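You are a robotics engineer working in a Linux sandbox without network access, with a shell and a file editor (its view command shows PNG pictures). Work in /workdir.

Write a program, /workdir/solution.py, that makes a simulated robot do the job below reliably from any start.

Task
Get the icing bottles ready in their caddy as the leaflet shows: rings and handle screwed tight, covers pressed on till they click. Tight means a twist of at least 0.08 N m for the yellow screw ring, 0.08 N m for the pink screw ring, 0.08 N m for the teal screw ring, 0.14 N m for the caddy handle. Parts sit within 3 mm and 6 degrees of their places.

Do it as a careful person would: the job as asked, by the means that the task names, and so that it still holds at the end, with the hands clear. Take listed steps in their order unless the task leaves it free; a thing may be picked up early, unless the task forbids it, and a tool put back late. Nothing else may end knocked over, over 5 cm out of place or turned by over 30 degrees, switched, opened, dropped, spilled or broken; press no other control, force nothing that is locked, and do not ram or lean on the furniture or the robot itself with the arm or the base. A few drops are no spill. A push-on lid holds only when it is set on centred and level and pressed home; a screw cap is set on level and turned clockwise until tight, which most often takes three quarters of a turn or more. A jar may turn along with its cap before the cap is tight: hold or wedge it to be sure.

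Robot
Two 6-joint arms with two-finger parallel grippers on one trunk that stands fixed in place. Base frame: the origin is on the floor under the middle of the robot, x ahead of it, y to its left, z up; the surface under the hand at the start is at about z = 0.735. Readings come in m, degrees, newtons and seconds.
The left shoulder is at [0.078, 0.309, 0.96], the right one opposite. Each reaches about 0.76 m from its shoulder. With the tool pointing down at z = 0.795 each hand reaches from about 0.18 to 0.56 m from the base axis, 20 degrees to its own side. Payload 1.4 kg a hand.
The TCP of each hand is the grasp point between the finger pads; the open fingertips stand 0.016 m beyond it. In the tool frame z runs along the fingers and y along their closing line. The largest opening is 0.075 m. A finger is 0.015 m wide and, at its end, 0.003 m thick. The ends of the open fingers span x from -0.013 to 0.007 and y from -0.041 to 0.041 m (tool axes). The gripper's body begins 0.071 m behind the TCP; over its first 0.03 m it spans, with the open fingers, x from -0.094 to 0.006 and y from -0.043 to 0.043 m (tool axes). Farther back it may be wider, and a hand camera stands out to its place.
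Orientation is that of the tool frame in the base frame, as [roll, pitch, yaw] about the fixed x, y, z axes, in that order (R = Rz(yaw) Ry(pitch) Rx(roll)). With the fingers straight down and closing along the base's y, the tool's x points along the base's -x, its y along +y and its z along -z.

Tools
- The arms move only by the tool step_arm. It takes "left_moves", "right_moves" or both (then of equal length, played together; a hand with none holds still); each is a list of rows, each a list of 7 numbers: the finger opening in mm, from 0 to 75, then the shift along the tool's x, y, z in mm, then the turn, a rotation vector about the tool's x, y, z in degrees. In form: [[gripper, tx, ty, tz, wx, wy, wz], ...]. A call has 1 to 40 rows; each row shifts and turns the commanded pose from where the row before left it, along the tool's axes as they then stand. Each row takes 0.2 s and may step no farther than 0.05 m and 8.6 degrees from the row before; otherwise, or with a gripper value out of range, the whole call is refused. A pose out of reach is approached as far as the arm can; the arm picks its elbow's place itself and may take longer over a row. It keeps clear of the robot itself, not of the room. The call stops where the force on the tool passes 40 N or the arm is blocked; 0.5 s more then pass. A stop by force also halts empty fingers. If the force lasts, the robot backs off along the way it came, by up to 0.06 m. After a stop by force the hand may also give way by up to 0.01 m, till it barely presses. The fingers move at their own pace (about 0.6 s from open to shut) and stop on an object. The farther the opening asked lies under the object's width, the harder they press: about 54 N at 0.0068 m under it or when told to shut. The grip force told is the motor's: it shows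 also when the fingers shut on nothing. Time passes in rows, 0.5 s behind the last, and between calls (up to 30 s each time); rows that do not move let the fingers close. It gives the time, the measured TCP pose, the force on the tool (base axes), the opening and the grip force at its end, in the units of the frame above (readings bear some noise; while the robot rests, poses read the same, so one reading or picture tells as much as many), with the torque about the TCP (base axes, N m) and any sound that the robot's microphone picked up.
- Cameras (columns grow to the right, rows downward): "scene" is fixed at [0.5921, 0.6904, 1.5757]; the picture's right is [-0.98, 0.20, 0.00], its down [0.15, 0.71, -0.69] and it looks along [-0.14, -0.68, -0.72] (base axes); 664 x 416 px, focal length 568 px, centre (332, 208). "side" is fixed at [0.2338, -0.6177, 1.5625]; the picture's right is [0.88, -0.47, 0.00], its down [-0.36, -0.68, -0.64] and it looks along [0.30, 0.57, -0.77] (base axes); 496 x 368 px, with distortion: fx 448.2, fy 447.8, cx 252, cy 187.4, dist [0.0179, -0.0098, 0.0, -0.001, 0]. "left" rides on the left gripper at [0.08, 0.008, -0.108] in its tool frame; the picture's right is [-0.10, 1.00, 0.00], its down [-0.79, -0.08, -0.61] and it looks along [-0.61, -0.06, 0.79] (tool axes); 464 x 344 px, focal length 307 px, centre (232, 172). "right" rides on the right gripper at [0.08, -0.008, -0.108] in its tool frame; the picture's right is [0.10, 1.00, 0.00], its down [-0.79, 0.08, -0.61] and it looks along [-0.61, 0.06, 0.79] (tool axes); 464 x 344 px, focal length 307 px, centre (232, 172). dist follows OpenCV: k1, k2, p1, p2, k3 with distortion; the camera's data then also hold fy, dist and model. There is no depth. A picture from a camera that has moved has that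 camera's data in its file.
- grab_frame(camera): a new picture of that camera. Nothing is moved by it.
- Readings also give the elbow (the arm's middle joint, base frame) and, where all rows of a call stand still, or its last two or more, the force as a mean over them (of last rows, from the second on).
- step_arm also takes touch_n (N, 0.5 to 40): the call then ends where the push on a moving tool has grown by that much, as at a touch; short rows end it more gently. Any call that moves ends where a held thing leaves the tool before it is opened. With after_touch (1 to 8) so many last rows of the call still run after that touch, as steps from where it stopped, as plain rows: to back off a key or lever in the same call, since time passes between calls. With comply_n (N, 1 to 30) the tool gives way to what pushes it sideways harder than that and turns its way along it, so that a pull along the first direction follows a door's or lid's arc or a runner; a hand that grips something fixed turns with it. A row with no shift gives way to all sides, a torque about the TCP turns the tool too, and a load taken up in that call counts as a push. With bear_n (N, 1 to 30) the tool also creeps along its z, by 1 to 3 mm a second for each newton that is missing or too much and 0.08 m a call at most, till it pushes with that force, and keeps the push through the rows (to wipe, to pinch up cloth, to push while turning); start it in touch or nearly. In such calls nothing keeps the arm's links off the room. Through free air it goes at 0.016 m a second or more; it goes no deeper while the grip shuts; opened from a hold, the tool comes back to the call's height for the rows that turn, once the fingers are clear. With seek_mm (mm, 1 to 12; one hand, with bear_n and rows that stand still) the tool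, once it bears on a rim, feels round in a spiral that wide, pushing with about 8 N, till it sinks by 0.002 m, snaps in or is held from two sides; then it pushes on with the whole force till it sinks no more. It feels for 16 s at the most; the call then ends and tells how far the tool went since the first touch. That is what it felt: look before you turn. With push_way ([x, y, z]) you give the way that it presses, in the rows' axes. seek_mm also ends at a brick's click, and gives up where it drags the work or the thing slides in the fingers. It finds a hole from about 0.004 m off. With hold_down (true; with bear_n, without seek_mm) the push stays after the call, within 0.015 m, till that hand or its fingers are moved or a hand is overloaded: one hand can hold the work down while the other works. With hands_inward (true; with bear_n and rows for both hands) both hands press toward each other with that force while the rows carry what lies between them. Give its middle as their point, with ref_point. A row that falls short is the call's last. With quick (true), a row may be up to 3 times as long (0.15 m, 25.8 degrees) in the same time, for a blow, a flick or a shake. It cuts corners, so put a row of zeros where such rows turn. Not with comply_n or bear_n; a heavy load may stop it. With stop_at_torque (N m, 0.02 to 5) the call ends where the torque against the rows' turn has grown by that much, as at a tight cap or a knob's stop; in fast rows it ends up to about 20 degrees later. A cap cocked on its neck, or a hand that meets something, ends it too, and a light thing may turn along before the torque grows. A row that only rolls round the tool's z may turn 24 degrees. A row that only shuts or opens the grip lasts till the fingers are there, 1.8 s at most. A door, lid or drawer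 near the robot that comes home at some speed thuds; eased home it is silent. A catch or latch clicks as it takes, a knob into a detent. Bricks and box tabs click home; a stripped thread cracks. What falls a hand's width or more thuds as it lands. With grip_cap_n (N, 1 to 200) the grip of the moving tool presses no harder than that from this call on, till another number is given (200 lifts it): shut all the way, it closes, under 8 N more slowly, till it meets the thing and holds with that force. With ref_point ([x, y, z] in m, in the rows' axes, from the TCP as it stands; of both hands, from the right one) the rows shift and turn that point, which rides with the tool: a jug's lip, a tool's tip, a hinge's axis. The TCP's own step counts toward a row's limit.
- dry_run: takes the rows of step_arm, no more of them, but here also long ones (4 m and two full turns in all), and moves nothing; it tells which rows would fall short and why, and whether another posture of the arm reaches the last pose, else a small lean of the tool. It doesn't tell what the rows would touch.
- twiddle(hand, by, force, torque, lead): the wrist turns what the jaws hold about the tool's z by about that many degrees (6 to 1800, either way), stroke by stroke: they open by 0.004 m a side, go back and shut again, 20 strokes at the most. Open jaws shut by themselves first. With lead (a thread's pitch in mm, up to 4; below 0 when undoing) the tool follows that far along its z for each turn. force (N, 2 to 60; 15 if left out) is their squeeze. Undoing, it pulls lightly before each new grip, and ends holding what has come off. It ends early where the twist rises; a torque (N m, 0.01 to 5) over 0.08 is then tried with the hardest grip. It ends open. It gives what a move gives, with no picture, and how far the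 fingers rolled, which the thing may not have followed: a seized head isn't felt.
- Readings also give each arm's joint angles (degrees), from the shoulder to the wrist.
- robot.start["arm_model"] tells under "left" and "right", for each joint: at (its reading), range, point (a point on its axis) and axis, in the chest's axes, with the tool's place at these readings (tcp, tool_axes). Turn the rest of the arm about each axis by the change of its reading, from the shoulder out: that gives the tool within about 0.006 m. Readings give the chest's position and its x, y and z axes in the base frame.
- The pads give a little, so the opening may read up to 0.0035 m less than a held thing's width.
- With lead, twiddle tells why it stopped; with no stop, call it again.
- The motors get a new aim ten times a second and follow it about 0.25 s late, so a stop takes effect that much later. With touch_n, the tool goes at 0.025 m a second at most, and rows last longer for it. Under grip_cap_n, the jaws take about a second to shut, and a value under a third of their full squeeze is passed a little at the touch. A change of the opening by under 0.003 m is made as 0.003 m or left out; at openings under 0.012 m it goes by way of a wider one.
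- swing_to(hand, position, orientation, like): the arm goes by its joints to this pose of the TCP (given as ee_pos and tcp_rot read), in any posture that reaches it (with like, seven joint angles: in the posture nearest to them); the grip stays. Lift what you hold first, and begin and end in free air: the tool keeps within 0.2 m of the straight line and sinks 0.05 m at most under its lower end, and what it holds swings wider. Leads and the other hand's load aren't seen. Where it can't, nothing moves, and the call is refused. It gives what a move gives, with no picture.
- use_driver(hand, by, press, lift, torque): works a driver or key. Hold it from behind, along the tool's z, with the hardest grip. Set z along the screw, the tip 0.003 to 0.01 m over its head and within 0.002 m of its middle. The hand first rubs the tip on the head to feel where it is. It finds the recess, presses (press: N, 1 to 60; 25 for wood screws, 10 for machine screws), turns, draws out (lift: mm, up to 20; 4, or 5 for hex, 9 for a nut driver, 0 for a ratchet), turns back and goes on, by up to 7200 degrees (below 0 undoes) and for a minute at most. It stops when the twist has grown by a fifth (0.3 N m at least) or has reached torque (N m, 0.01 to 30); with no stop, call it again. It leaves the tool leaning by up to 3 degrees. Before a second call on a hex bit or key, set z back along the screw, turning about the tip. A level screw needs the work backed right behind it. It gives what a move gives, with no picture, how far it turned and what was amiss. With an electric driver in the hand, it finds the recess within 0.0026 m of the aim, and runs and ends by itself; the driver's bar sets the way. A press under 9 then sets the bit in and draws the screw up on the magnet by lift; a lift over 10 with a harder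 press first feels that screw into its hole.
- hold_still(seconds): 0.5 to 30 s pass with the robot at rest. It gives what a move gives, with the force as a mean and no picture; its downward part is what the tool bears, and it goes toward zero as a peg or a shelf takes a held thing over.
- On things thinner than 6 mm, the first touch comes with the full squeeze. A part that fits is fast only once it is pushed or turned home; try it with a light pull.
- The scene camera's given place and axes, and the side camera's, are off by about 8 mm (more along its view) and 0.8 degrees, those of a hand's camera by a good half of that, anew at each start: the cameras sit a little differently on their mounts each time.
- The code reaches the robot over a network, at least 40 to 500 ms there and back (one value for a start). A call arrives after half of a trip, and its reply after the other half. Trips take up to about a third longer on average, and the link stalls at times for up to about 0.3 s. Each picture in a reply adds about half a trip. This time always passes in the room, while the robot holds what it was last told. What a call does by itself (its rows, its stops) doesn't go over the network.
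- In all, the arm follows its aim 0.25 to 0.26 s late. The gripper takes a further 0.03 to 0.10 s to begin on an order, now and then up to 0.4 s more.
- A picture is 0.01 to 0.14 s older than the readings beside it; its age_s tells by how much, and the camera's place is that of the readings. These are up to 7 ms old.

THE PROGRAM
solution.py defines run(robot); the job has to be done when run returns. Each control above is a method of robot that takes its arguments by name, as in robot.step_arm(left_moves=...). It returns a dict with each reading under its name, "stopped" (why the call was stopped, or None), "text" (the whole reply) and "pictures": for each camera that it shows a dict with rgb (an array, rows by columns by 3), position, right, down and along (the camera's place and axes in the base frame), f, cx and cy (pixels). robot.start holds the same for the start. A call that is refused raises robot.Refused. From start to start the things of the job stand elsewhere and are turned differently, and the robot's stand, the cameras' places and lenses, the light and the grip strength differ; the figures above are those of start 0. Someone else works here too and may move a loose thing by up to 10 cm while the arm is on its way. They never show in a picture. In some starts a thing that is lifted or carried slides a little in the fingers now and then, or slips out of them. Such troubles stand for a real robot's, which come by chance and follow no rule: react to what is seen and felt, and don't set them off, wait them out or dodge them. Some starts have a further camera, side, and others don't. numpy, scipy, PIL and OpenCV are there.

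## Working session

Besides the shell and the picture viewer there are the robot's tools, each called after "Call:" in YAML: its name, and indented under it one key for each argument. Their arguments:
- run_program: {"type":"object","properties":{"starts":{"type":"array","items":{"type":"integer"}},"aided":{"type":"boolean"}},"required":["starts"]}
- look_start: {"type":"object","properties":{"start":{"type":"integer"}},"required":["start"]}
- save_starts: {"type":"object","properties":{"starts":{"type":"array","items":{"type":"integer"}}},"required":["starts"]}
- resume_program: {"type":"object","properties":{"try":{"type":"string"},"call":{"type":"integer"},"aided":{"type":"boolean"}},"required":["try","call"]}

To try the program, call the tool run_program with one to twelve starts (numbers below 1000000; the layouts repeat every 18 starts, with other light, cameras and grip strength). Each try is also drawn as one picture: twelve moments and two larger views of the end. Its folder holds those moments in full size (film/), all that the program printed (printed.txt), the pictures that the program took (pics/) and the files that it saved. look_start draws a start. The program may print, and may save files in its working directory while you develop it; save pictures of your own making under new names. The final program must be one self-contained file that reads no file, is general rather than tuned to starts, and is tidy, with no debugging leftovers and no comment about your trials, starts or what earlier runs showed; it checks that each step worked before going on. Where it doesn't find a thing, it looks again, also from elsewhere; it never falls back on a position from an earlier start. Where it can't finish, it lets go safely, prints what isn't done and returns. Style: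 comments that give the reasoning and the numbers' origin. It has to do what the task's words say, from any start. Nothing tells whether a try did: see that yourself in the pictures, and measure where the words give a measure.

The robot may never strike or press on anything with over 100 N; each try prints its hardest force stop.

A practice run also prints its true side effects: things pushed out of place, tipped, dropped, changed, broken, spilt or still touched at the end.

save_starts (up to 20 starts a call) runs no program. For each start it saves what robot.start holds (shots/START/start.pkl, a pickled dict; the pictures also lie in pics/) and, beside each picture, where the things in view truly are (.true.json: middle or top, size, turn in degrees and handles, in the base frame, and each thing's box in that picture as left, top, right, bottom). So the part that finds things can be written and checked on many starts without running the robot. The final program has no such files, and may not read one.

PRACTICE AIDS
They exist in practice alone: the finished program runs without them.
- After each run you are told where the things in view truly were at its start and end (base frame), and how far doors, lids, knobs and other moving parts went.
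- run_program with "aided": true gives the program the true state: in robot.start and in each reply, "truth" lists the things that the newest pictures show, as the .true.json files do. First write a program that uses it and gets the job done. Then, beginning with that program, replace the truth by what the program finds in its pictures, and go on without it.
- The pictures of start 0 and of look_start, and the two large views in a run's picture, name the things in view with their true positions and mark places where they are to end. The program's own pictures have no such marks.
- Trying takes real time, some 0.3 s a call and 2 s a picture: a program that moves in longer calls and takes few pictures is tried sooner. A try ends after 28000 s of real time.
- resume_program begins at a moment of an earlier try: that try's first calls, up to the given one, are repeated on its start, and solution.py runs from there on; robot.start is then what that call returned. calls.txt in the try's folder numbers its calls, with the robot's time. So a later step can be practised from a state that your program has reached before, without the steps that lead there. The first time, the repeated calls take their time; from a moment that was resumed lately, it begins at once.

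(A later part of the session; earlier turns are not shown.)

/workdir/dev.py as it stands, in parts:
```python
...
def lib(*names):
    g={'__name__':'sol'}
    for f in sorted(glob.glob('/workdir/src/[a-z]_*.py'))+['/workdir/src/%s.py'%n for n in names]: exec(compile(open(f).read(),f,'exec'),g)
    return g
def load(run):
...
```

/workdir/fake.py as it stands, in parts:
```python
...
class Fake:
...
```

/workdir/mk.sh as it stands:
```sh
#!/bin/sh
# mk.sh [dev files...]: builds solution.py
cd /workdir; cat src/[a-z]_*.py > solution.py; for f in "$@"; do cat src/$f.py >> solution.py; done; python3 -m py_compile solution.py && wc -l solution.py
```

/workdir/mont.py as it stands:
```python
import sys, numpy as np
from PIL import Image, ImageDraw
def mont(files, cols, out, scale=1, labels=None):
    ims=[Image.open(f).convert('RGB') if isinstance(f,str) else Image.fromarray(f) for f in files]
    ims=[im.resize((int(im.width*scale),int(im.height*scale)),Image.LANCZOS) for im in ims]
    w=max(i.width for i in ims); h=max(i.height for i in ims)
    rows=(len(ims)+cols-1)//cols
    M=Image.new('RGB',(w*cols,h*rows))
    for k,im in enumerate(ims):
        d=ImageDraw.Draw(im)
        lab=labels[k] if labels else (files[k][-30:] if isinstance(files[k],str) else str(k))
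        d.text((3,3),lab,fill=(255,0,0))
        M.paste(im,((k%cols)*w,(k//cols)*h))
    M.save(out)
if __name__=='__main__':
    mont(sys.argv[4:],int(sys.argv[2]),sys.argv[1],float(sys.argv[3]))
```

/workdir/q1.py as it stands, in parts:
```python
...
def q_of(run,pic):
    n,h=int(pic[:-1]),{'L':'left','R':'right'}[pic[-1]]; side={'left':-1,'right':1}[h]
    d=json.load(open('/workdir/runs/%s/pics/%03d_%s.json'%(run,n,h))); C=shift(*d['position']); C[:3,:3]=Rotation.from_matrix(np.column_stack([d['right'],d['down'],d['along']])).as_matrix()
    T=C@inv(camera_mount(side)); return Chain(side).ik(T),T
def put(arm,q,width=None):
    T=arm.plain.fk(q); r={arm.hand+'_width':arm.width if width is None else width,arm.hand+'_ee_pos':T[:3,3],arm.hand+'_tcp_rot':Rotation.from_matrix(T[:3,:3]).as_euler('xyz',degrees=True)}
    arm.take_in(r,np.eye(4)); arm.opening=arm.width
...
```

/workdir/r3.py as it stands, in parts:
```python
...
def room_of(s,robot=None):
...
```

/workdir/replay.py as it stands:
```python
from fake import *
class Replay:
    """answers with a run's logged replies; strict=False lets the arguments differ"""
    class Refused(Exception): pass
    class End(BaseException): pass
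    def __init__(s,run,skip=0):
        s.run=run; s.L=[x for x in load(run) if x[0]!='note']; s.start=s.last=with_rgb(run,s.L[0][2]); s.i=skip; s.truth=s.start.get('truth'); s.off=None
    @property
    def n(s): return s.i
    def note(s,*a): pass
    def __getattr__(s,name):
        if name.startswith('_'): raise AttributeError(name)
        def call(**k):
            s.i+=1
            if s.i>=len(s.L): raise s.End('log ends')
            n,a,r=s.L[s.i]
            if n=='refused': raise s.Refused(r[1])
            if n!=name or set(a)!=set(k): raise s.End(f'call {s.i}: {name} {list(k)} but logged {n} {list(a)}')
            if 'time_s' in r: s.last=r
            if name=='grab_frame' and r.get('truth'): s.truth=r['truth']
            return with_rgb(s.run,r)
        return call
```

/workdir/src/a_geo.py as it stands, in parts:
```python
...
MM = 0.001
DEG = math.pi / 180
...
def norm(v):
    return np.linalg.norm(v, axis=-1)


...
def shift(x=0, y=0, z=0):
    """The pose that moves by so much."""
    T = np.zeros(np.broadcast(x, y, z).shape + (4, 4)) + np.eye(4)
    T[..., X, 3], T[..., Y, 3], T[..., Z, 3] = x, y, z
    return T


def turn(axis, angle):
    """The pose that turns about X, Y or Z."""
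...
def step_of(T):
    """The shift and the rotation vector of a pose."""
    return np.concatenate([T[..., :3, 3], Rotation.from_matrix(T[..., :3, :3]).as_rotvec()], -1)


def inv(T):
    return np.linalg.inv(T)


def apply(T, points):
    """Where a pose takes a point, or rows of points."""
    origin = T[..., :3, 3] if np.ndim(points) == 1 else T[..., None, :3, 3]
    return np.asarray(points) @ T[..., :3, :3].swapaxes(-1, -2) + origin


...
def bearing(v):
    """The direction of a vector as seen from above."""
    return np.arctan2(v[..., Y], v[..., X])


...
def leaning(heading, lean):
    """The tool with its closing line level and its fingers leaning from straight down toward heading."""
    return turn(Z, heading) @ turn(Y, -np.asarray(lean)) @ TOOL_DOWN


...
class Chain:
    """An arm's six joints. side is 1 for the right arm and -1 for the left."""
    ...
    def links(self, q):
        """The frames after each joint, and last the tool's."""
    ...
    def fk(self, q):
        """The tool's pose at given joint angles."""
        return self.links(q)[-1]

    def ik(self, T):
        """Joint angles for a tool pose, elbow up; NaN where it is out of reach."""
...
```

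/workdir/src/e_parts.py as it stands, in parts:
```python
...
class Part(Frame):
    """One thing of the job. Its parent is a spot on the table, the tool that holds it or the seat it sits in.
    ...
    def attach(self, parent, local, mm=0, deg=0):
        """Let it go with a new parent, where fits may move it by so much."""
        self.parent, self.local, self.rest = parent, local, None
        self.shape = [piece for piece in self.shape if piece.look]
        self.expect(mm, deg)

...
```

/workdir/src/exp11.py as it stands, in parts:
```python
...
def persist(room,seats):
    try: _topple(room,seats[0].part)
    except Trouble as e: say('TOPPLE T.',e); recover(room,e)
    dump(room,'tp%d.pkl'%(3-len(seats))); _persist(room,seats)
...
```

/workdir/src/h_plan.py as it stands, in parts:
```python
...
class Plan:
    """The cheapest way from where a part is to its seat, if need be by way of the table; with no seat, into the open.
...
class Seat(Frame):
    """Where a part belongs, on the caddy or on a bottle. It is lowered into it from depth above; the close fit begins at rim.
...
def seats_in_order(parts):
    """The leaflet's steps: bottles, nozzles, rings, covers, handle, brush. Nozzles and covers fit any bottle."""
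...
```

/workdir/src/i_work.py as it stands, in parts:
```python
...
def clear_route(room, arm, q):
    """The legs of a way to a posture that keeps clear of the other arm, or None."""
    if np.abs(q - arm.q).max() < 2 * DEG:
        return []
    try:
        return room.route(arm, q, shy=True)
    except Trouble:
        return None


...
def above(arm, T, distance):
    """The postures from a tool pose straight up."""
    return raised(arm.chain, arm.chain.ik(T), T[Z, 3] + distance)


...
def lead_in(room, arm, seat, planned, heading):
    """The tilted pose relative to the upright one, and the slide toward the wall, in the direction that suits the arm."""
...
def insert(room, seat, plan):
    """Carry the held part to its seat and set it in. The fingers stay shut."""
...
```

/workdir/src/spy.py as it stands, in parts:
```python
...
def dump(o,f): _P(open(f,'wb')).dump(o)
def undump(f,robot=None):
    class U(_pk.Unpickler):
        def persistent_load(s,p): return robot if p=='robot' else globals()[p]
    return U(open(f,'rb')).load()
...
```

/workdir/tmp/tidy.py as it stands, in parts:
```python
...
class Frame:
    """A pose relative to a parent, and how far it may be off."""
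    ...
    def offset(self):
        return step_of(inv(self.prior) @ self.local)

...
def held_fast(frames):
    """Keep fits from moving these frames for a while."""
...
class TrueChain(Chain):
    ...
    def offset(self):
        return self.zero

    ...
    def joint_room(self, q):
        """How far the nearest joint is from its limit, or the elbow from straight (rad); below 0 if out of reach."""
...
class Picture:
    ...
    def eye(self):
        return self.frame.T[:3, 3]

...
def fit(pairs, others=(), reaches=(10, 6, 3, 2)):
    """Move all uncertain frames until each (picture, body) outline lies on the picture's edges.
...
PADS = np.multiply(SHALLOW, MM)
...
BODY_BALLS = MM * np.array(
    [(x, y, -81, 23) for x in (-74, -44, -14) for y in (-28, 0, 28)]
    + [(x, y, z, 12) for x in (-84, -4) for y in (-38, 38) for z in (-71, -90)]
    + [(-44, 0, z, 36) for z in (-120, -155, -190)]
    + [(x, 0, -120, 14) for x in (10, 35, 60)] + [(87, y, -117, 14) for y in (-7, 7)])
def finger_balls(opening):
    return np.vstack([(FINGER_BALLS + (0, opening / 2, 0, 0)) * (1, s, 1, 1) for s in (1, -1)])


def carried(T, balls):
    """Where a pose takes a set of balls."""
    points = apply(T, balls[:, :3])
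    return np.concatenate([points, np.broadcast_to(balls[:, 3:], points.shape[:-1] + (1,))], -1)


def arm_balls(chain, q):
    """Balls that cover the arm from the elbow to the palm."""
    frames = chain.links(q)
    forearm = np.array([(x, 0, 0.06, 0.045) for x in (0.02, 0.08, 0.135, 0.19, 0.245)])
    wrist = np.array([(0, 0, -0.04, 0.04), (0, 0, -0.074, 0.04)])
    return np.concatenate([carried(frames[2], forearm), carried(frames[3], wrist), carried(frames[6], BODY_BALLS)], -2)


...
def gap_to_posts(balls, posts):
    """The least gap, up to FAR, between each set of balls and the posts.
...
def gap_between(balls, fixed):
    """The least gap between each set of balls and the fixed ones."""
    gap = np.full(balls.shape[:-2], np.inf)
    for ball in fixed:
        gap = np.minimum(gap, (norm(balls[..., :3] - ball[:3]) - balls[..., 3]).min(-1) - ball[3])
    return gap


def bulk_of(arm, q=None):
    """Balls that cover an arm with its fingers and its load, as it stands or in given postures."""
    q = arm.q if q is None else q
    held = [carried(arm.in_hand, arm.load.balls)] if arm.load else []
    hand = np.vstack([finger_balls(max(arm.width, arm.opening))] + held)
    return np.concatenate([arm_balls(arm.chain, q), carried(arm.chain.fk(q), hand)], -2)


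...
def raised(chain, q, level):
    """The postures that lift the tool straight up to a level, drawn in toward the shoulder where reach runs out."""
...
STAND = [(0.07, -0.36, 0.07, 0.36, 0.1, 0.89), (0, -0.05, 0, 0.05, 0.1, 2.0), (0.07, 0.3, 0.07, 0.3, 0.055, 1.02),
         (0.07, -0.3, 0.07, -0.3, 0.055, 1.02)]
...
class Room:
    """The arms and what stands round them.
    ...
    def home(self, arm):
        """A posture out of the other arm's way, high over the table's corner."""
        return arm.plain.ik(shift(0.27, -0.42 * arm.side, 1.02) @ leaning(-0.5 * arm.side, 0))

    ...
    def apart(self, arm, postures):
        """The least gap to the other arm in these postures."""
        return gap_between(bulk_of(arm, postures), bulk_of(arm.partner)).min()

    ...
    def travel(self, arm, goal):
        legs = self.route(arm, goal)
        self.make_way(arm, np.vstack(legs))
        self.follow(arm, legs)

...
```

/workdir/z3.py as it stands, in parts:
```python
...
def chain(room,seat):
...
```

```bash
cd /workdir
cat > q2.py <<'E'
from q1 import *
run='027_start719'
q,T=q_of(run,'1255R'); print('R',q/DEG,T[:3,3]/MM); qr=q
print('L',q_of(run,'1244L')[0]/DEG)
room=room_of(17); seats=seats_in_order(room.parts); L,R=room.arms
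for s in seats[:-1]: s.part.attach(s,np.eye(4))
seat=seats[-1]; p=seat.part
P=Plan(room,p,seat); a=P.arm; print(a.hand,a.chain.ik(P.tool)/DEG)
a.load=p; a.by_tips=P.shaky; a.width=P.width; a.opening=0; put(a,a.chain.ik(P.tool),P.width); p.attach(Frame(shift(*PADS),a.tool),inv(shift(*PADS))@P.in_hand)
P=Plan(room,p,seat); print('seat',a.chain.ik(P.tool)/DEG,P.cost)
seat.local = seat.local @ turn(Z, bearing((inv(seat.T) @ P.then)[:3, X]))
planned=inv(seat.T)@P.tool; heading = bearing(planned[:3, Y]) - math.pi / 2
lead, slide = lead_in(room, a, seat, planned, heading); entry = Frame(shift(0, 0, seat.depth) @ lead, seat)
ql=above(a, entry.T @ inv(a.in_hand), 0.018)[-1]; print('hover',ql/DEG, a.chain.fk(ql)[:3,3]/MM)
put(R,qr,0.075); print('apart',room.apart(a,ql[None]))
for arm,q in ((L,ql),(R,qr)): print([f[:3,3]/MM for f in arm.chain.links(q)], apply(arm.chain.fk(q),np.array([0.087,0,-0.117]))/MM)
print('stand',gap_to_posts(bulk_of(R,qr),STAND)/MM,gap_to_posts(bulk_of(L,ql),STAND)/MM)
E
python3 q2.py; grep -h 'TROUBLE' runs/01[7-9]*/say.txt runs/02*/say.txt | cut -c9-60 | sed 's/\[.*//; s/row [0-9]*//' | sed -E 's/(pink|teal|yellow) //' | sort | uniq -c | sort -rn | head -20
```

```text
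R [-13.9 -29.4 141.8  47.0  56.6 -58.2] [ 269.1 -289.5  925.8]
L [  3.2  13.4 119.4  48.9  73.9  79.2]
left [  3.6  19.0 126.1  36.9  74.1  79.6]
seat [  54.2   61.0   52.1   64.0  105.2 -103.0] 1.0619615331449603
hover [ 59.1  58.5  52.7  66.2 117.3 -98.2] [422.3 -72.3 867.6]
apart 0.08535411187197185
[array([ 63.5, 302.8, 958.8]), array([ 73.8, 285.7, 958.9]), array([ 187.7,   91.8, 1097.1]), array([ 316.7, -122.7, 1065.4]), array([ 319.1, -124.5,  991.4]), array([ 319.1, -124.5,  991.4]), array([422.3, -72.3, 867.6])] [ 441.8  -62.5 1011.8]
[array([  65.1, -301.9,  958.0]), array([  84.5, -306.9,  958.3]), array([ -44.0, -274.0, 1186.6]), array([ 197.9, -336.7, 1152.4]), array([ 223.0, -343.1, 1083.1]), array([ 223.0, -343.1, 1083.1]), array([ 270.8, -288.8,  929.9])] [ 179.3 -397.4  962.8]
stand 50.0 50.0
     10 no way was found to move the cover 
      9 the cover is not where it was 
      7 the ring is not where it was 
      7 no clear way for the right arm 
      7 no clear way for the left arm 
      6 the bottle is not where it was 
      5 the nozzle is not where it was 
      5 the left arm was stopped on its way: stopped in 
      5 the fingers did not get round the ring 
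      4 the handle is not where it was 
      3 the fingers did not get round the bottle 
      2 turning the ring was stopped: stopped in  
      2 the right arm was stopped on its way: None 
      2 the fingers did not get round the cover 
      2 the bottle did not go in 
      1 turning the ring was stopped: stopped in 
      1 the right arm was stopped on its way: stopped in row
      1 the hand was stopped on its way to the bottle: 
      1 the fingers did not get round the handle 
      1 ROUBLE the bottle is not where it was
```

```bash
cd /workdir && cat > src/exp12.py <<'E'
import re as _re
def run(robot):
    room=Room(robot); L,R=room.arms; out=[]
    for a in (R,L): room.travel(a,room.home(a))
    def rows(arm,Q,opening):
        T=arm.command; o=[]
        for q in Q:
            G=arm.plain.fk(q); s=step_of(inv(T)@G); o.append([opening]+(s[:3]/MM).tolist()+(s[3:]/DEG).tolist()); T=G
        return o
    def dry(a,Qa,b,Qb,oa=20,ob=75):
        try: return robot.dry_run(**{a.hand+'_moves':rows(a,Qa,oa),b.hand+'_moves':rows(b,Qb,ob)})['text']
        except robot.Refused as e: return 'refused %s'%e
    ql=np.radians([59.1,58.5,52.7,66.2,117.3,-98.2]); qr=np.radians([-13.9,-29.4,141.8,47.0,56.6,-58.2])
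    up=raised(L.plain,ql,1.0)[1:13]
    for dq in (0,2,4,8):
        q2=qr+np.radians([dq,0,0,0,0,0])
        t=dry(L,np.vstack([np.linspace(L.read,ql,15)[1:],[ql]*14,up]),R,np.vstack([[R.read]*14,np.linspace(R.read,q2,15)[1:],[q2]*len(up)]))
        print(dq,t[:420])
    rng=np.random.default_rng(0); t0=_time.time()
    def balls(arm,q,o): return np.concatenate([arm_balls(arm.plain,q),carried(arm.plain.fk(q),finger_balls(o))],-2)
    def sample(arm,lo,hi,lean):
        while True:
            q=arm.plain.ik(shift(*rng.uniform(lo,hi))@leaning(rng.uniform(-math.pi,math.pi),rng.uniform(0,lean)*DEG))
            if np.isfinite(q).all() and arm.chain.joint_room(q)>5*DEG and gap_to_posts(balls(arm,q,0.075),STAND)>0.025: return q
    while len(out)<700 and _time.time()-t0<420:
        a,b=(L,R) if rng.random()<0.5 else (R,L)
        A=sample(a,(0.3,-0.2,0.8),(0.62,0.2,0.95),65); B=sample(b,(0.2,-0.35,0.82),(0.6,0.35,1.0),75)
        fixed=balls(a,A,0.02); P=np.linspace(b.read,B,120); g=gap_between(balls(b,P,0.075),fixed)
        if g.min()>0.03 or g[0]<0.12: continue
        i=np.argmax(g<0.14); j=np.argmax(g<0.03); Pb=np.vstack([np.linspace(b.read,P[i],7)[1:],np.linspace(P[i],P[j],25)[1:]])
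        t=dry(a,np.vstack([np.linspace(a.read,A,11)[1:],[A]*30]),b,np.vstack([[b.read]*10,Pb]))
        out.append((a.hand,A,Pb,t))
    _pk.dump(out,open('dry.pkl','wb')); print(len(out))
E
./mk.sh spy exp12
```

```text
2591 solution.py
```

Call:
run_program:
  starts: [719]
  aided: true

```text
start 719: the program crashed; ended at 9 s after 4 calls; force stops 0; side effects: none; picture: runs/028_start719/film.png
truly, at the start (base frame, m): bottle caddy middle [0.507, -0.068, 0.756], turned -93.0 degrees; yellow icing bottle middle [0.695, 0.172, 0.786], turned -143.0 degrees; piping nozzle middle [0.384, -0.285, 0.752], turned -82.0 degrees; pink icing bottle middle [0.486, 0.077, 0.786], turned -83.0 degrees; piping nozzle middle [0.516, -0.31, 0.752], turned 55.0 degrees; teal icing bottle middle [0.29, -0.082, 0.786], turned 35.0 degrees; piping nozzle middle [0.386, -0.412, 0.752], turned 16.0 degrees; nozzle brush middle [0.341, 0.195, 0.796], turned -90.0 degrees; yellow screw ring middle [0.273, 0.009, 0.743], turned -168.0 degrees; nozzle cover middle [0.462, -0.208, 0.746], turned -115.0 degrees; pink screw ring middle [0.491, -0.439, 0.743], turned 73.0 degrees; nozzle cover middle [0.564, -0.223, 0.746], turned 156.0 degrees; teal screw ring middle [0.352, -0.206, 0.743], turned 167.0 degrees; nozzle cover middle [0.317, -0.378, 0.746], turned -169.0 degrees; caddy handle middle [0.524, 0.209, 0.747], turned 6.0 degrees; white guide ring middle [0.335, -0.52, 0.743], turned -90.0 degrees
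truly, at the end (base frame, m): bottle caddy middle [0.507, -0.068, 0.756], turned -93.0 degrees; yellow icing bottle middle [0.695, 0.172, 0.786], turned -143.0 degrees; piping nozzle middle [0.384, -0.285, 0.752], turned -82.0 degrees; pink icing bottle middle [0.486, 0.077, 0.786], turned -83.0 degrees; piping nozzle middle [0.516, -0.31, 0.752], turned 55.0 degrees; teal icing bottle middle [0.29, -0.082, 0.786], turned 35.0 degrees; piping nozzle middle [0.386, -0.412, 0.752], turned 16.0 degrees; nozzle brush middle [0.341, 0.195, 0.796], turned -90.0 degrees; yellow screw ring middle [0.273, 0.009, 0.743], turned -168.0 degrees; nozzle cover middle [0.462, -0.208, 0.746], turned -115.0 degrees; pink screw ring middle [0.491, -0.439, 0.743], turned 73.0 degrees; nozzle cover middle [0.564, -0.223, 0.746], turned 156.0 degrees; teal screw ring middle [0.352, -0.206, 0.743], turned 167.0 degrees; nozzle cover middle [0.317, -0.378, 0.746], turned -169.0 degrees; caddy handle middle [0.524, 0.209, 0.747], turned 6.0 degrees; white guide ring middle [0.335, -0.52, 0.743], turned -90.0 degrees
Traceback (most recent call last):
  File "solution.py", line 2572, in run
    up=raised(L.plain,ql,1.0)[1:13]
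       ~~~~~~^^^^^^^^^^^^^^^^
  File "solution.py", line 935, in raised
    need = min(chain.joint_room(q), 3 * DEG) - DEG
               ^^^^^^^^^^^^^^^^
AttributeError: 'Chain' object has no attribute 'joint_room'
```

```bash
cd /workdir && sed -i 's/up=raised(L.plain,ql,1.0)/up=raised(L.chain,ql,1.0)/' src/exp12.py && ./mk.sh spy exp12 && cat > tmp/f12.py <<'E'
import sys; sys.path.insert(0,'/workdir')
from fake import *
import os; os.chdir('/workdir/tmp')
G=lib('spy','exp12'); f=Fake(G,0); f.dry_run=lambda **k:{'text':'ok %d %d'%(len(k['left_moves']),len(k['right_moves']))}
import time; t=time.time(); G['run'](f); print(time.time()-t)
E
timeout 100 python3 tmp/f12.py
```

```text
2591 solution.py
0 ok 40 40
2 ok 40 40
4 ok 40 40
8 ok 40 40
700
60.30630326271057
```

Call:
run_program:
  starts: [719]
  aided: true

```text
start 719: the program ran to its end; ended at 106 s after 708 calls; force stops 0; side effects: none; picture: runs/029_start719/film.png
truly, at the start (base frame, m): bottle caddy middle [0.507, -0.068, 0.756], turned -93.0 degrees; yellow icing bottle middle [0.695, 0.172, 0.786], turned -143.0 degrees; piping nozzle middle [0.384, -0.285, 0.752], turned -82.0 degrees; pink icing bottle middle [0.486, 0.077, 0.786], turned -83.0 degrees; piping nozzle middle [0.516, -0.31, 0.752], turned 55.0 degrees; teal icing bottle middle [0.29, -0.082, 0.786], turned 35.0 degrees; piping nozzle middle [0.386, -0.412, 0.752], turned 16.0 degrees; nozzle brush middle [0.341, 0.195, 0.796], turned -90.0 degrees; yellow screw ring middle [0.273, 0.009, 0.743], turned -168.0 degrees; nozzle cover middle [0.462, -0.208, 0.746], turned -115.0 degrees; pink screw ring middle [0.491, -0.439, 0.743], turned 73.0 degrees; nozzle cover middle [0.564, -0.223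, 0.746], turned 156.0 degrees; teal screw ring middle [0.352, -0.206, 0.743], turned 167.0 degrees; nozzle cover middle [0.317, -0.378, 0.746], turned -169.0 degrees; caddy handle middle [0.524, 0.209, 0.747], turned 6.0 degrees; white guide ring middle [0.335, -0.52, 0.743], turned -90.0 degrees
truly, at the end (base frame, m): bottle caddy middle [0.507, -0.068, 0.756], turned -93.0 degrees; yellow icing bottle middle [0.695, 0.172, 0.786], turned -143.0 degrees; piping nozzle middle [0.384, -0.285, 0.752], turned -82.0 degrees; pink icing bottle middle [0.486, 0.077, 0.786], turned -83.0 degrees; piping nozzle middle [0.516, -0.31, 0.752], turned 55.0 degrees; teal icing bottle middle [0.29, -0.082, 0.786], turned 35.0 degrees; piping nozzle middle [0.386, -0.412, 0.752], turned 16.0 degrees; nozzle brush middle [0.341, 0.195, 0.796], turned -90.0 degrees; yellow screw ring middle [0.273, 0.009, 0.743], turned -168.0 degrees; nozzle cover middle [0.462, -0.208, 0.746], turned -115.0 degrees; pink screw ring middle [0.491, -0.439, 0.743], turned 73.0 degrees; nozzle cover middle [0.564, -0.223, 0.746], turned 156.0 degrees; teal screw ring middle [0.352, -0.206, 0.743], turned 167.0 degrees; nozzle cover middle [0.317, -0.378, 0.746], turned -169.0 degrees; caddy handle middle [0.524, 0.209, 0.747], turned 6.0 degrees; white guide ring middle [0.335, -0.52, 0.743], turned -90.0 degrees
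0 every row is in reach
2 every row is in reach
4 every row is in reach
8 every row is in reach
700
```

```bash
cd /workdir && cat > q3.py <<'E'
from r3 import *
import re,collections
D=pickle.load(open('/workdir/runs/029_start719/dry.pkl','rb')); ch={'left':Chain(-1),'right':Chain(1)}
print(collections.Counter(re.sub(r'[\d.]+','#',t)[:150] for *_,t in D).most_common(6)); print([t for *_,t in D if 'other arm' in t][0][:500])
def balls(c,q,o): return np.concatenate([arm_balls(c,q),carried(c.fk(q),finger_balls(o))],-2)
nb=len(BODY_BALLS); names=['fore%d'%i for i in range(5)]+['wr0','wr1']+['palm']*9+['corner']*8+['motor']*3+['stick']*3+['cam']*2+['finger']*200
S=[]
for h,A,Pb,t in D:
    m=re.search(r'row (\d+): the arm would meet the other arm',t); first=re.search(r'row (\d+):',t)
    a,b=ch[h],ch['left' if h=='right' else 'right']
    if not m or int(m[1])<=10 or int(first[1])!=int(m[1]): continue
    q=Pb[int(m[1])-11]; u,v=balls(a,A,0.02),balls(b,q,0.075); d=norm(u[:,None,:3]-v[:,:3])-u[:,None,3]-v[:,3]; i,j=np.unravel_index(d.argmin(),d.shape)
    S.append((d.min()/MM,names[i],names[j],int(m[1]),h,A,q))
g=np.array([s[0] for s in S]); print(len(S),np.percentile(g,[5,25,50,75,90,95,99,100]))
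for s in sorted(S,key=lambda s:-s[0])[:14]: print('%.0f'%s[0],*s[1:5])
E
python3 q3.py
```

```text
[('every row is in reach', 558), ('left hand would fall short: row # (row #: the arm would meet the other arm; short by # m and # degrees; another posture of the arm reaches the last po', 19), ('left hand would fall short: row #, #, #, # (row #: the arm would meet the other arm; short by # m and # degrees; another posture of the arm reaches th', 17), ('right hand would fall short: row #, # (row #: the arm would meet the other arm; short by # m and # degrees; another posture of the arm reaches the las', 15), ('right hand would fall short: row #, #, #, # (row #: the arm would meet the other arm; short by # m and # degrees; another posture of the arm reaches t', 12), ('right hand would fall short: row #, #, #, #, # (row #: the arm would meet the other arm; short by # m and # degrees; another posture of the arm reache', 10)]
left hand would fall short: row 35, 36, 37, 38, 39, 40 (row 35: the arm would meet the other arm; short by 0.006 m and 1.0 degrees; another posture of the arm reaches the last pose)
142 [27.2 32.2 40.6 46.7 53.4 55.7 63.4 65.4]
65 palm wr1 27 left
65 fore4 corner 31 left
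61 wr1 finger 33 left
61 wr1 finger 34 right
60 wr1 finger 33 right
58 wr1 finger 34 right
56 corner finger 34 left
56 wr1 finger 34 right
56 wr1 finger 34 right
55 wr1 finger 34 left
55 corner finger 35 right
55 wr1 finger 34 left
54 fore4 wr1 35 right
54 motor finger 34 right
```

```bash
cd /workdir
cat > q4.py <<'E'
import glob,re,numpy as np
V=[]
for f in sorted(glob.glob('/workdir/runs/0[12]*/say.txt')):
    if int(f.split('/')[-2][:3])<18: continue
    step=None; last=None
    for l in open(f):
        if l.startswith('== step'): step=l.split()[3:5]
        if l.startswith('   fit@'): last=l
        if l.startswith('  over') and step and 'ring' in step and last:
            m=re.search(r'noz (\S+)',last); P=[(float(a),int(b)) for a,b in re.findall(r'([\d.]+)\((\d+)\)',m[1])]
            V.append(((sum(a*b for a,b in P)+2)/(sum(b for a,b in P)+10),max(a*(b>10) for a,b in P),f.split('/')[-2],last.split()[0],m[1]))
print(len(V),np.percentile([v[0] for v in V],[0,1,5,25,50,75]).round(2),np.percentile([v[1] for v in V],[0,1,5,25,50,75]).round(2))
for v in sorted(V)[:8]: print(v)
E
python3 q4.py; cat src/exp11.py; ls -d runs/0[12]*/ck06_* | sed 's/runs\///' | tr '\n' ' '
```

```text
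326 [0.27 0.29 0.31 0.36 0.39 0.42] [0.29 0.32 0.35 0.4  0.44 0.49]
(0.2741142857142857, 0.33, '018_start13', 'fit@572', '0.33(59)/0.25(106)')
(0.2782352941176471, 0.29, '022_start311', 'fit@695', '0.27(65)/0.29(112)')
(0.2852912621359223, 0.34, '018_start5', 'fit@671', '0.34(55)/0.27(141)')
(0.2896551724137931, 0.32, '023_start501', 'fit@558', '0.32(62)/0.28(102)')
(0.2896756756756757, 0.34, '018_start13', 'fit@575', '0.34(62)/0.27(113)')
(0.2923255813953488, 0.3, '022_start311', 'fit@698', '0.29(65)/0.30(140)')
(0.29433526011560696, 0.32, '022_start311', 'fit@441', '0.26(54)/0.32(109)')
(0.2986772486772487, 0.39, '018_start5', 'fit@674', '0.39(51)/0.27(128)')
_START=int(_os.getcwd().split('start')[-1]) if 'start' in _os.getcwd() else 1
_rng=np.random.default_rng(_START)
_sio=seats_in_order
def seats_in_order(parts): return _sio(parts)[:3]
def _topple(room,part):
    arm=min(room.arms,key=lambda a:norm((part.middle-a.chain.base[:3,3])[:2])); foot=part.T[:3,3].copy()
    radial=bearing(part.middle-arm.chain.base[:3,3])
    if norm((part.middle-arm.chain.base[:3,3])[:2])<0.53 or _START==703: return
    arm.set_fingers(0); best=None
    for k in range(300):
        d=radial+_rng.choice([-1,1])*90*DEG+_rng.normal()*(12+k/10)*DEG; u=np.array([np.cos(d),np.sin(d),0])
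        T=[shift(*(foot+UP*0.088+u*r))@leaning(radial,(40+20*_rng.random())*DEG if r==0 and 0 else 58*DEG)@shift(0,0,-0.006) for r in(-0.045,0.0,0.055)]
        q=arm.chain.ik(np.array(T))
        if not (arm.chain.joint_room(q)>3*DEG).all(): continue
        end=np.array([[*(foot+r*u)[:2],TABLE_Z+0.022,0.022] for r in(0.04,0.07,0.1,0.11)])
        if gap_to_posts(end,room.posts([part])[6:])<0.002 or gap_to_posts(bulk_of(arm,q),room.posts([part])).min()<0.008 or end[:,0].max()>max(0.675,foot[0]+0.005): continue
        best=T; break
    say('  TOPPLE',part.name,foot/MM,'dir %.0f'%(d/DEG),best is not None)
    if best is None: return
    path=above(arm,T[0],0.06); room.make_way(arm,path); room.travel(arm,path[-1]); arm.go(T[0],0.4); arm.go(T[2],0.8); rise(arm,0.08)
    find_again(room,part)
_persist=persist
def persist(room,seats):
    try: _topple(room,seats[0].part)
    except Trouble as e: say('TOPPLE T.',e); recover(room,e)
    dump(room,'tp%d.pkl'%(3-len(seats))); _persist(room,seats)
_pu=pick_up
def pick_up(room,part,plan):
    say('  (shaky %s, width %.0f along %.0f slope %.0f at %s rest %s)'%(plan.shaky,plan.width/MM,apply(inv(plan.in_hand),PADS)[2]/MM,np.arcsin(abs(plan.tool[Z,Y]))/DEG,part.middle/MM,part.rest)); _pu(room,part,plan)
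013_start0/ck06_357.pkl 013_start13/ck06_311.pkl 013_start3/ck06_327.pkl 013_start5/ck06_422.pkl 013_start8/ck06_373.pkl 014_start3/ck06_0.pkl 016_start0/ck06_452.pkl 016_start1/ck06_332.pkl 016_start10/ck06_344.pkl 016_start11/ck06_409.pkl 016_start12/ck06_364.pkl 016_start3/ck06_325.pkl 016_start4/ck06_353.pkl 016_start5/ck06_347.pkl 016_start6/ck06_330.pkl 016_start7/ck06_372.pkl 016_start8/ck06_392.pkl 016_start9/ck06_456.pkl 018_start1/ck06_377.pkl 018_start10/ck06_386.pkl 018_start13/ck06_416.pkl 018_start14/ck06_374.pkl 018_start15/ck06_440.pkl 018_start16/ck06_388.pkl 018_start17/ck06_400.pkl 018_start2/ck06_384.pkl 018_start4/ck06_369.pkl 018_start5/ck06_363.pkl 018_start7/ck06_355.pkl 018_start8/ck06_405.pkl 019_start100/ck06_408.pkl 019_start102/ck06_420.pkl 019_start103/ck06_414.pkl 019_start104/ck06_443.pkl 019_start105/ck06_423.pkl 019_start107/ck06_430.pkl 019_start108/ck06_432.pkl 019_start109/ck06_387.pkl 019_start110/ck06_407.pkl 019_start111/ck06_419.pkl 022_start300/ck06_400.pkl 022_start301/ck06_396.pkl 022_start302/ck06_425.pkl 022_start303/ck06_410.pkl 022_start304/ck06_396.pkl 022_start305/ck06_435.pkl 022_start306/ck06_412.pkl 022_start307/ck06_396.pkl 022_start308/ck06_418.pkl 022_start309/ck06_386.pkl 022_start310/ck06_445.pkl 022_start311/ck06_417.pkl 023_start500/ck06_551.pkl 023_start501/ck06_533.pkl 023_start502/ck06_700.pkl 023_start503/ck06_530.pkl 023_start504/ck06_505.pkl 023_start505/ck06_526.pkl 023_start506/ck06_712.pkl 023_start507/ck06_538.pkl 023_start508/ck06_538.pkl 023_start509/ck06_514.pkl 023_start510/ck06_548.pkl 023_start511/ck06_518.pkl 
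```

```bash
cd /workdir && cat > q5.py <<'E'
# negatives: support of a nozzle imagined on a bare bottle, in replayed pictures of the bottles' inspections
from r3 import *
from replay import Replay
os.chdir('/workdir/tmp'); G['_log'][0]=open('/dev/null','w'); G['say_fit']=lambda *a:0
V=[]; _ex=G['examine']
def examine(room,pics,parts,reaches=(12,8,5,3,2)):
    s=_ex(room,pics,parts,reaches)
    b=parts[0]
    if b.kind=='bottle' and isinstance(b.parent,Seat) and len(pics)>1:
        n=Part('nozzle'); st=Seat(n,b); r=[]
        with held_fast([p.frame.parent for p in pics]+[b,room.parts[0].parent]):
            for mm,deg,re in((0.6,0.7,(3,2)),(3,4,(12,8,5,3,2))):
                n.attach(st,np.eye(4),mm,(deg,deg,0)); room.parts.append(n); r.append(_ex(room,pics,[n],re)[n]); room.parts.pop()
        V.append(r); print(np.round(r,2).tolist(),n.offset()/U6,flush=True)
    return s
G['examine']=examine
for run in sys.argv[1:]:
    ck=glob.glob('/workdir/runs/%s/ck00_*'%run)[0]; R=Replay('/workdir/runs/'+run,int(ck.split('_')[-1][:-4])); room=undump(ck,R); seats=room.seats
    try:
        for k in range(3): persist(room,seats); seats.pop(0)
    except R.End as e: print(run,e)
E
sed -n 1,40p dev.py | grep -n -A6 'def load\|def with_rgb'; (timeout 280 python3 q5.py 022_start300 022_start301 022_start302 022_start303 > tmp/n1.txt 2>&1 &) ; timeout 280 python3 q5.py 022_start304 022_start305 022_start306 022_start307 2>&1 | tail -14; sleep 5; tail -14 tmp/n1.txt
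```

```text
11:def load(run):
12-    out=[]
13-    with open(f'/workdir/runs/{run}/log.pkl','rb') as f:
14-        try:
15-            while True: out.append(pickle.load(f))
16-        except (EOFError,pickle.UnpicklingError): pass
17-    files={}
--
24:def with_rgb(run,r):
25-    r=dict(r); r['pictures']={c:dict(d,rgb=np.array(Image.open(d['file']).convert('RGB'))) for c,d in r.get('pictures',{}).items()}
26-    return r
27-def runs(n): return sorted((os.path.basename(p) for p in glob.glob('/workdir/runs/%03d_*'%n)),key=lambda s:int(s.split('start')[1]))
28-def overlay(G,pic,bodies,others=(),box=None,out=640,flip=True,gamma=1.0,focus=None,pad=24):
29-    pts=[];foc=[]; box=tuple(box) if isinstance(box,np.ndarray) else box
30-    for b in bodies:
Traceback (most recent call last):
  File "/workdir/q5.py", line 18, in <module>
    ck=glob.glob('/workdir/runs/%s/ck00_*'%run)[0]; R=Replay('/workdir/runs/'+run,int(ck.split('_')[-1][:-4])); room=undump(ck,R); seats=room.seats
                                                      ~~~~~~^^^^^^^^^^^^^^^^^^^^^^^^^^^^^^^^^^^^^^^^^^^^^^^^^^
  File "/workdir/replay.py", line 7, in __init__
    s.run=run; s.L=[x for x in load(run) if x[0]!='note']; s.start=s.last=with_rgb(run,s.L[0][2]); s.i=skip; s.truth=s.start.get('truth'); s.off=None
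                               ~~~~^^^^^
  File "/workdir/dev.py", line 13, in load
    with open(f'/workdir/runs/{run}/log.pkl','rb') as f:
         ~~~~^^^^^^^^^^^^^^^^^^^^^^^^^^^^^^^^^^^^^
FileNotFoundError: [Errno 2] No such file or directory: '/workdir/runs//workdir/runs/022_start304/log.pkl'
Traceback (most recent call last):
  File "/workdir/q5.py", line 18, in <module>
    ck=glob.glob('/workdir/runs/%s/ck00_*'%run)[0]; R=Replay('/workdir/runs/'+run,int(ck.split('_')[-1][:-4])); room=undump(ck,R); seats=room.seats
                                                      ~~~~~~^^^^^^^^^^^^^^^^^^^^^^^^^^^^^^^^^^^^^^^^^^^^^^^^^^
  File "/workdir/replay.py", line 7, in __init__
    s.run=run; s.L=[x for x in load(run) if x[0]!='note']; s.start=s.last=with_rgb(run,s.L[0][2]); s.i=skip; s.truth=s.start.get('truth'); s.off=None
                               ~~~~^^^^^
  File "/workdir/dev.py", line 13, in load
    with open(f'/workdir/runs/{run}/log.pkl','rb') as f:
         ~~~~^^^^^^^^^^^^^^^^^^^^^^^^^^^^^^^^^^^^^
FileNotFoundError: [Errno 2] No such file or directory: '/workdir/runs//workdir/runs/022_start300/log.pkl'
```

```bash
cd /workdir && ls && wc -l src/*.py && cat mk.sh ed.py
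```

```text
__pycache__
a1.py
a2.py
a3.py
a4.py
a5.py
a6.py
a7.py
a8.py
ck.py
crop.py
data
dev.py
ed.py
fake.py
final.py
h1.py
h2.py
h3.py
h4.py
h5.py
h6.py
k1.py
k2.py
k3.py
k4.py
k5.py
mk.sh
mont.py
old
p0.py
p1.py
p2.py
p3.py
p4.py
p5.py
p6.py
p7.py
p8.py
p9.py
pics
plot.py
q1.py
q2.py
q3.py
q4.py
q5.py
r1.py
r2.py
r3.py
r4.py
r5.py
r6.py
r7.py
r8.py
replay.py
runs
s1.py
s2.py
s3.py
s4.py
say.txt
sh.py
shots
solution.py
src
start0
t1.py
tmp
truths.py
u1.py
u10.py
u11.py
u12.py
u13.py
u2.py
u3.py
u4.py
u5.py
u6.py
u7.py
u8.py
u9.py
v1.py
v2.py
v3.py
v4.py
v5.py
v6.py
v7.py
v8.py
v9.py
w1.py
w2.py
w3.py
w4.py
w5.py
w6.py
w7.py
w8.py
x1.py
x10.py
x11.py
x12.py
x13.py
x14.py
x15.py
x16.py
x2.py
x3.py
x4.py
x5.py
x6.py
x7.py
x8.py
x9.py
y1.py
y2.py
y3.py
y4.py
y5.py
y6.py
z1.py
z2.py
z3.py
z4.py
zoom.py
   176 src/a_geo.py
   390 src/b_vis.py
   311 src/c_arm.py
   192 src/d_room.py
   134 src/e_parts.py
    40 src/exp10.py
    29 src/exp11.py
    33 src/exp12.py
    85 src/exp3.py
    18 src/exp4.py
    10 src/exp5.py
    38 src/exp6.py
    59 src/exp7.py
    69 src/exp8.py
    19 src/exp9.py
   104 src/f_find.py
   231 src/g_survey.py
    11 src/go.py
   327 src/h_plan.py
   490 src/i_work.py
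   138 src/j_job.py
    65 src/spy.py
  2969 total
#!/bin/sh
# mk.sh [dev files...]: builds solution.py
cd /workdir; cat src/[a-z]_*.py > solution.py; for f in "$@"; do cat src/$f.py >> solution.py; done; python3 -m py_compile solution.py && wc -l solution.py
def sub(f,*pairs):
    p=f'/workdir/src/{f}.py'; s=open(p).read()
    for a,b in zip(pairs[::2],pairs[1::2]):
        assert s.count(a)==1,(f,s.count(a),a[:80]); s=s.replace(a,b)
    open(p,'w').write(s)
def fn(f,start,end,new):
    """replace from the line that starts with `start` up to (not incl.) the one that starts with `end` (None: end of file)"""
    p=f'/workdir/src/{f}.py'; s=open(p).read(); assert s.count('\n'+start)==1,(f,start,s.count('\n'+start))
    i=s.index('\n'+start)+1; j=len(s) if end is None else s.index('\n'+end,i)+1
    open(p,'w').write(s[:i]+new+s[j:])
```

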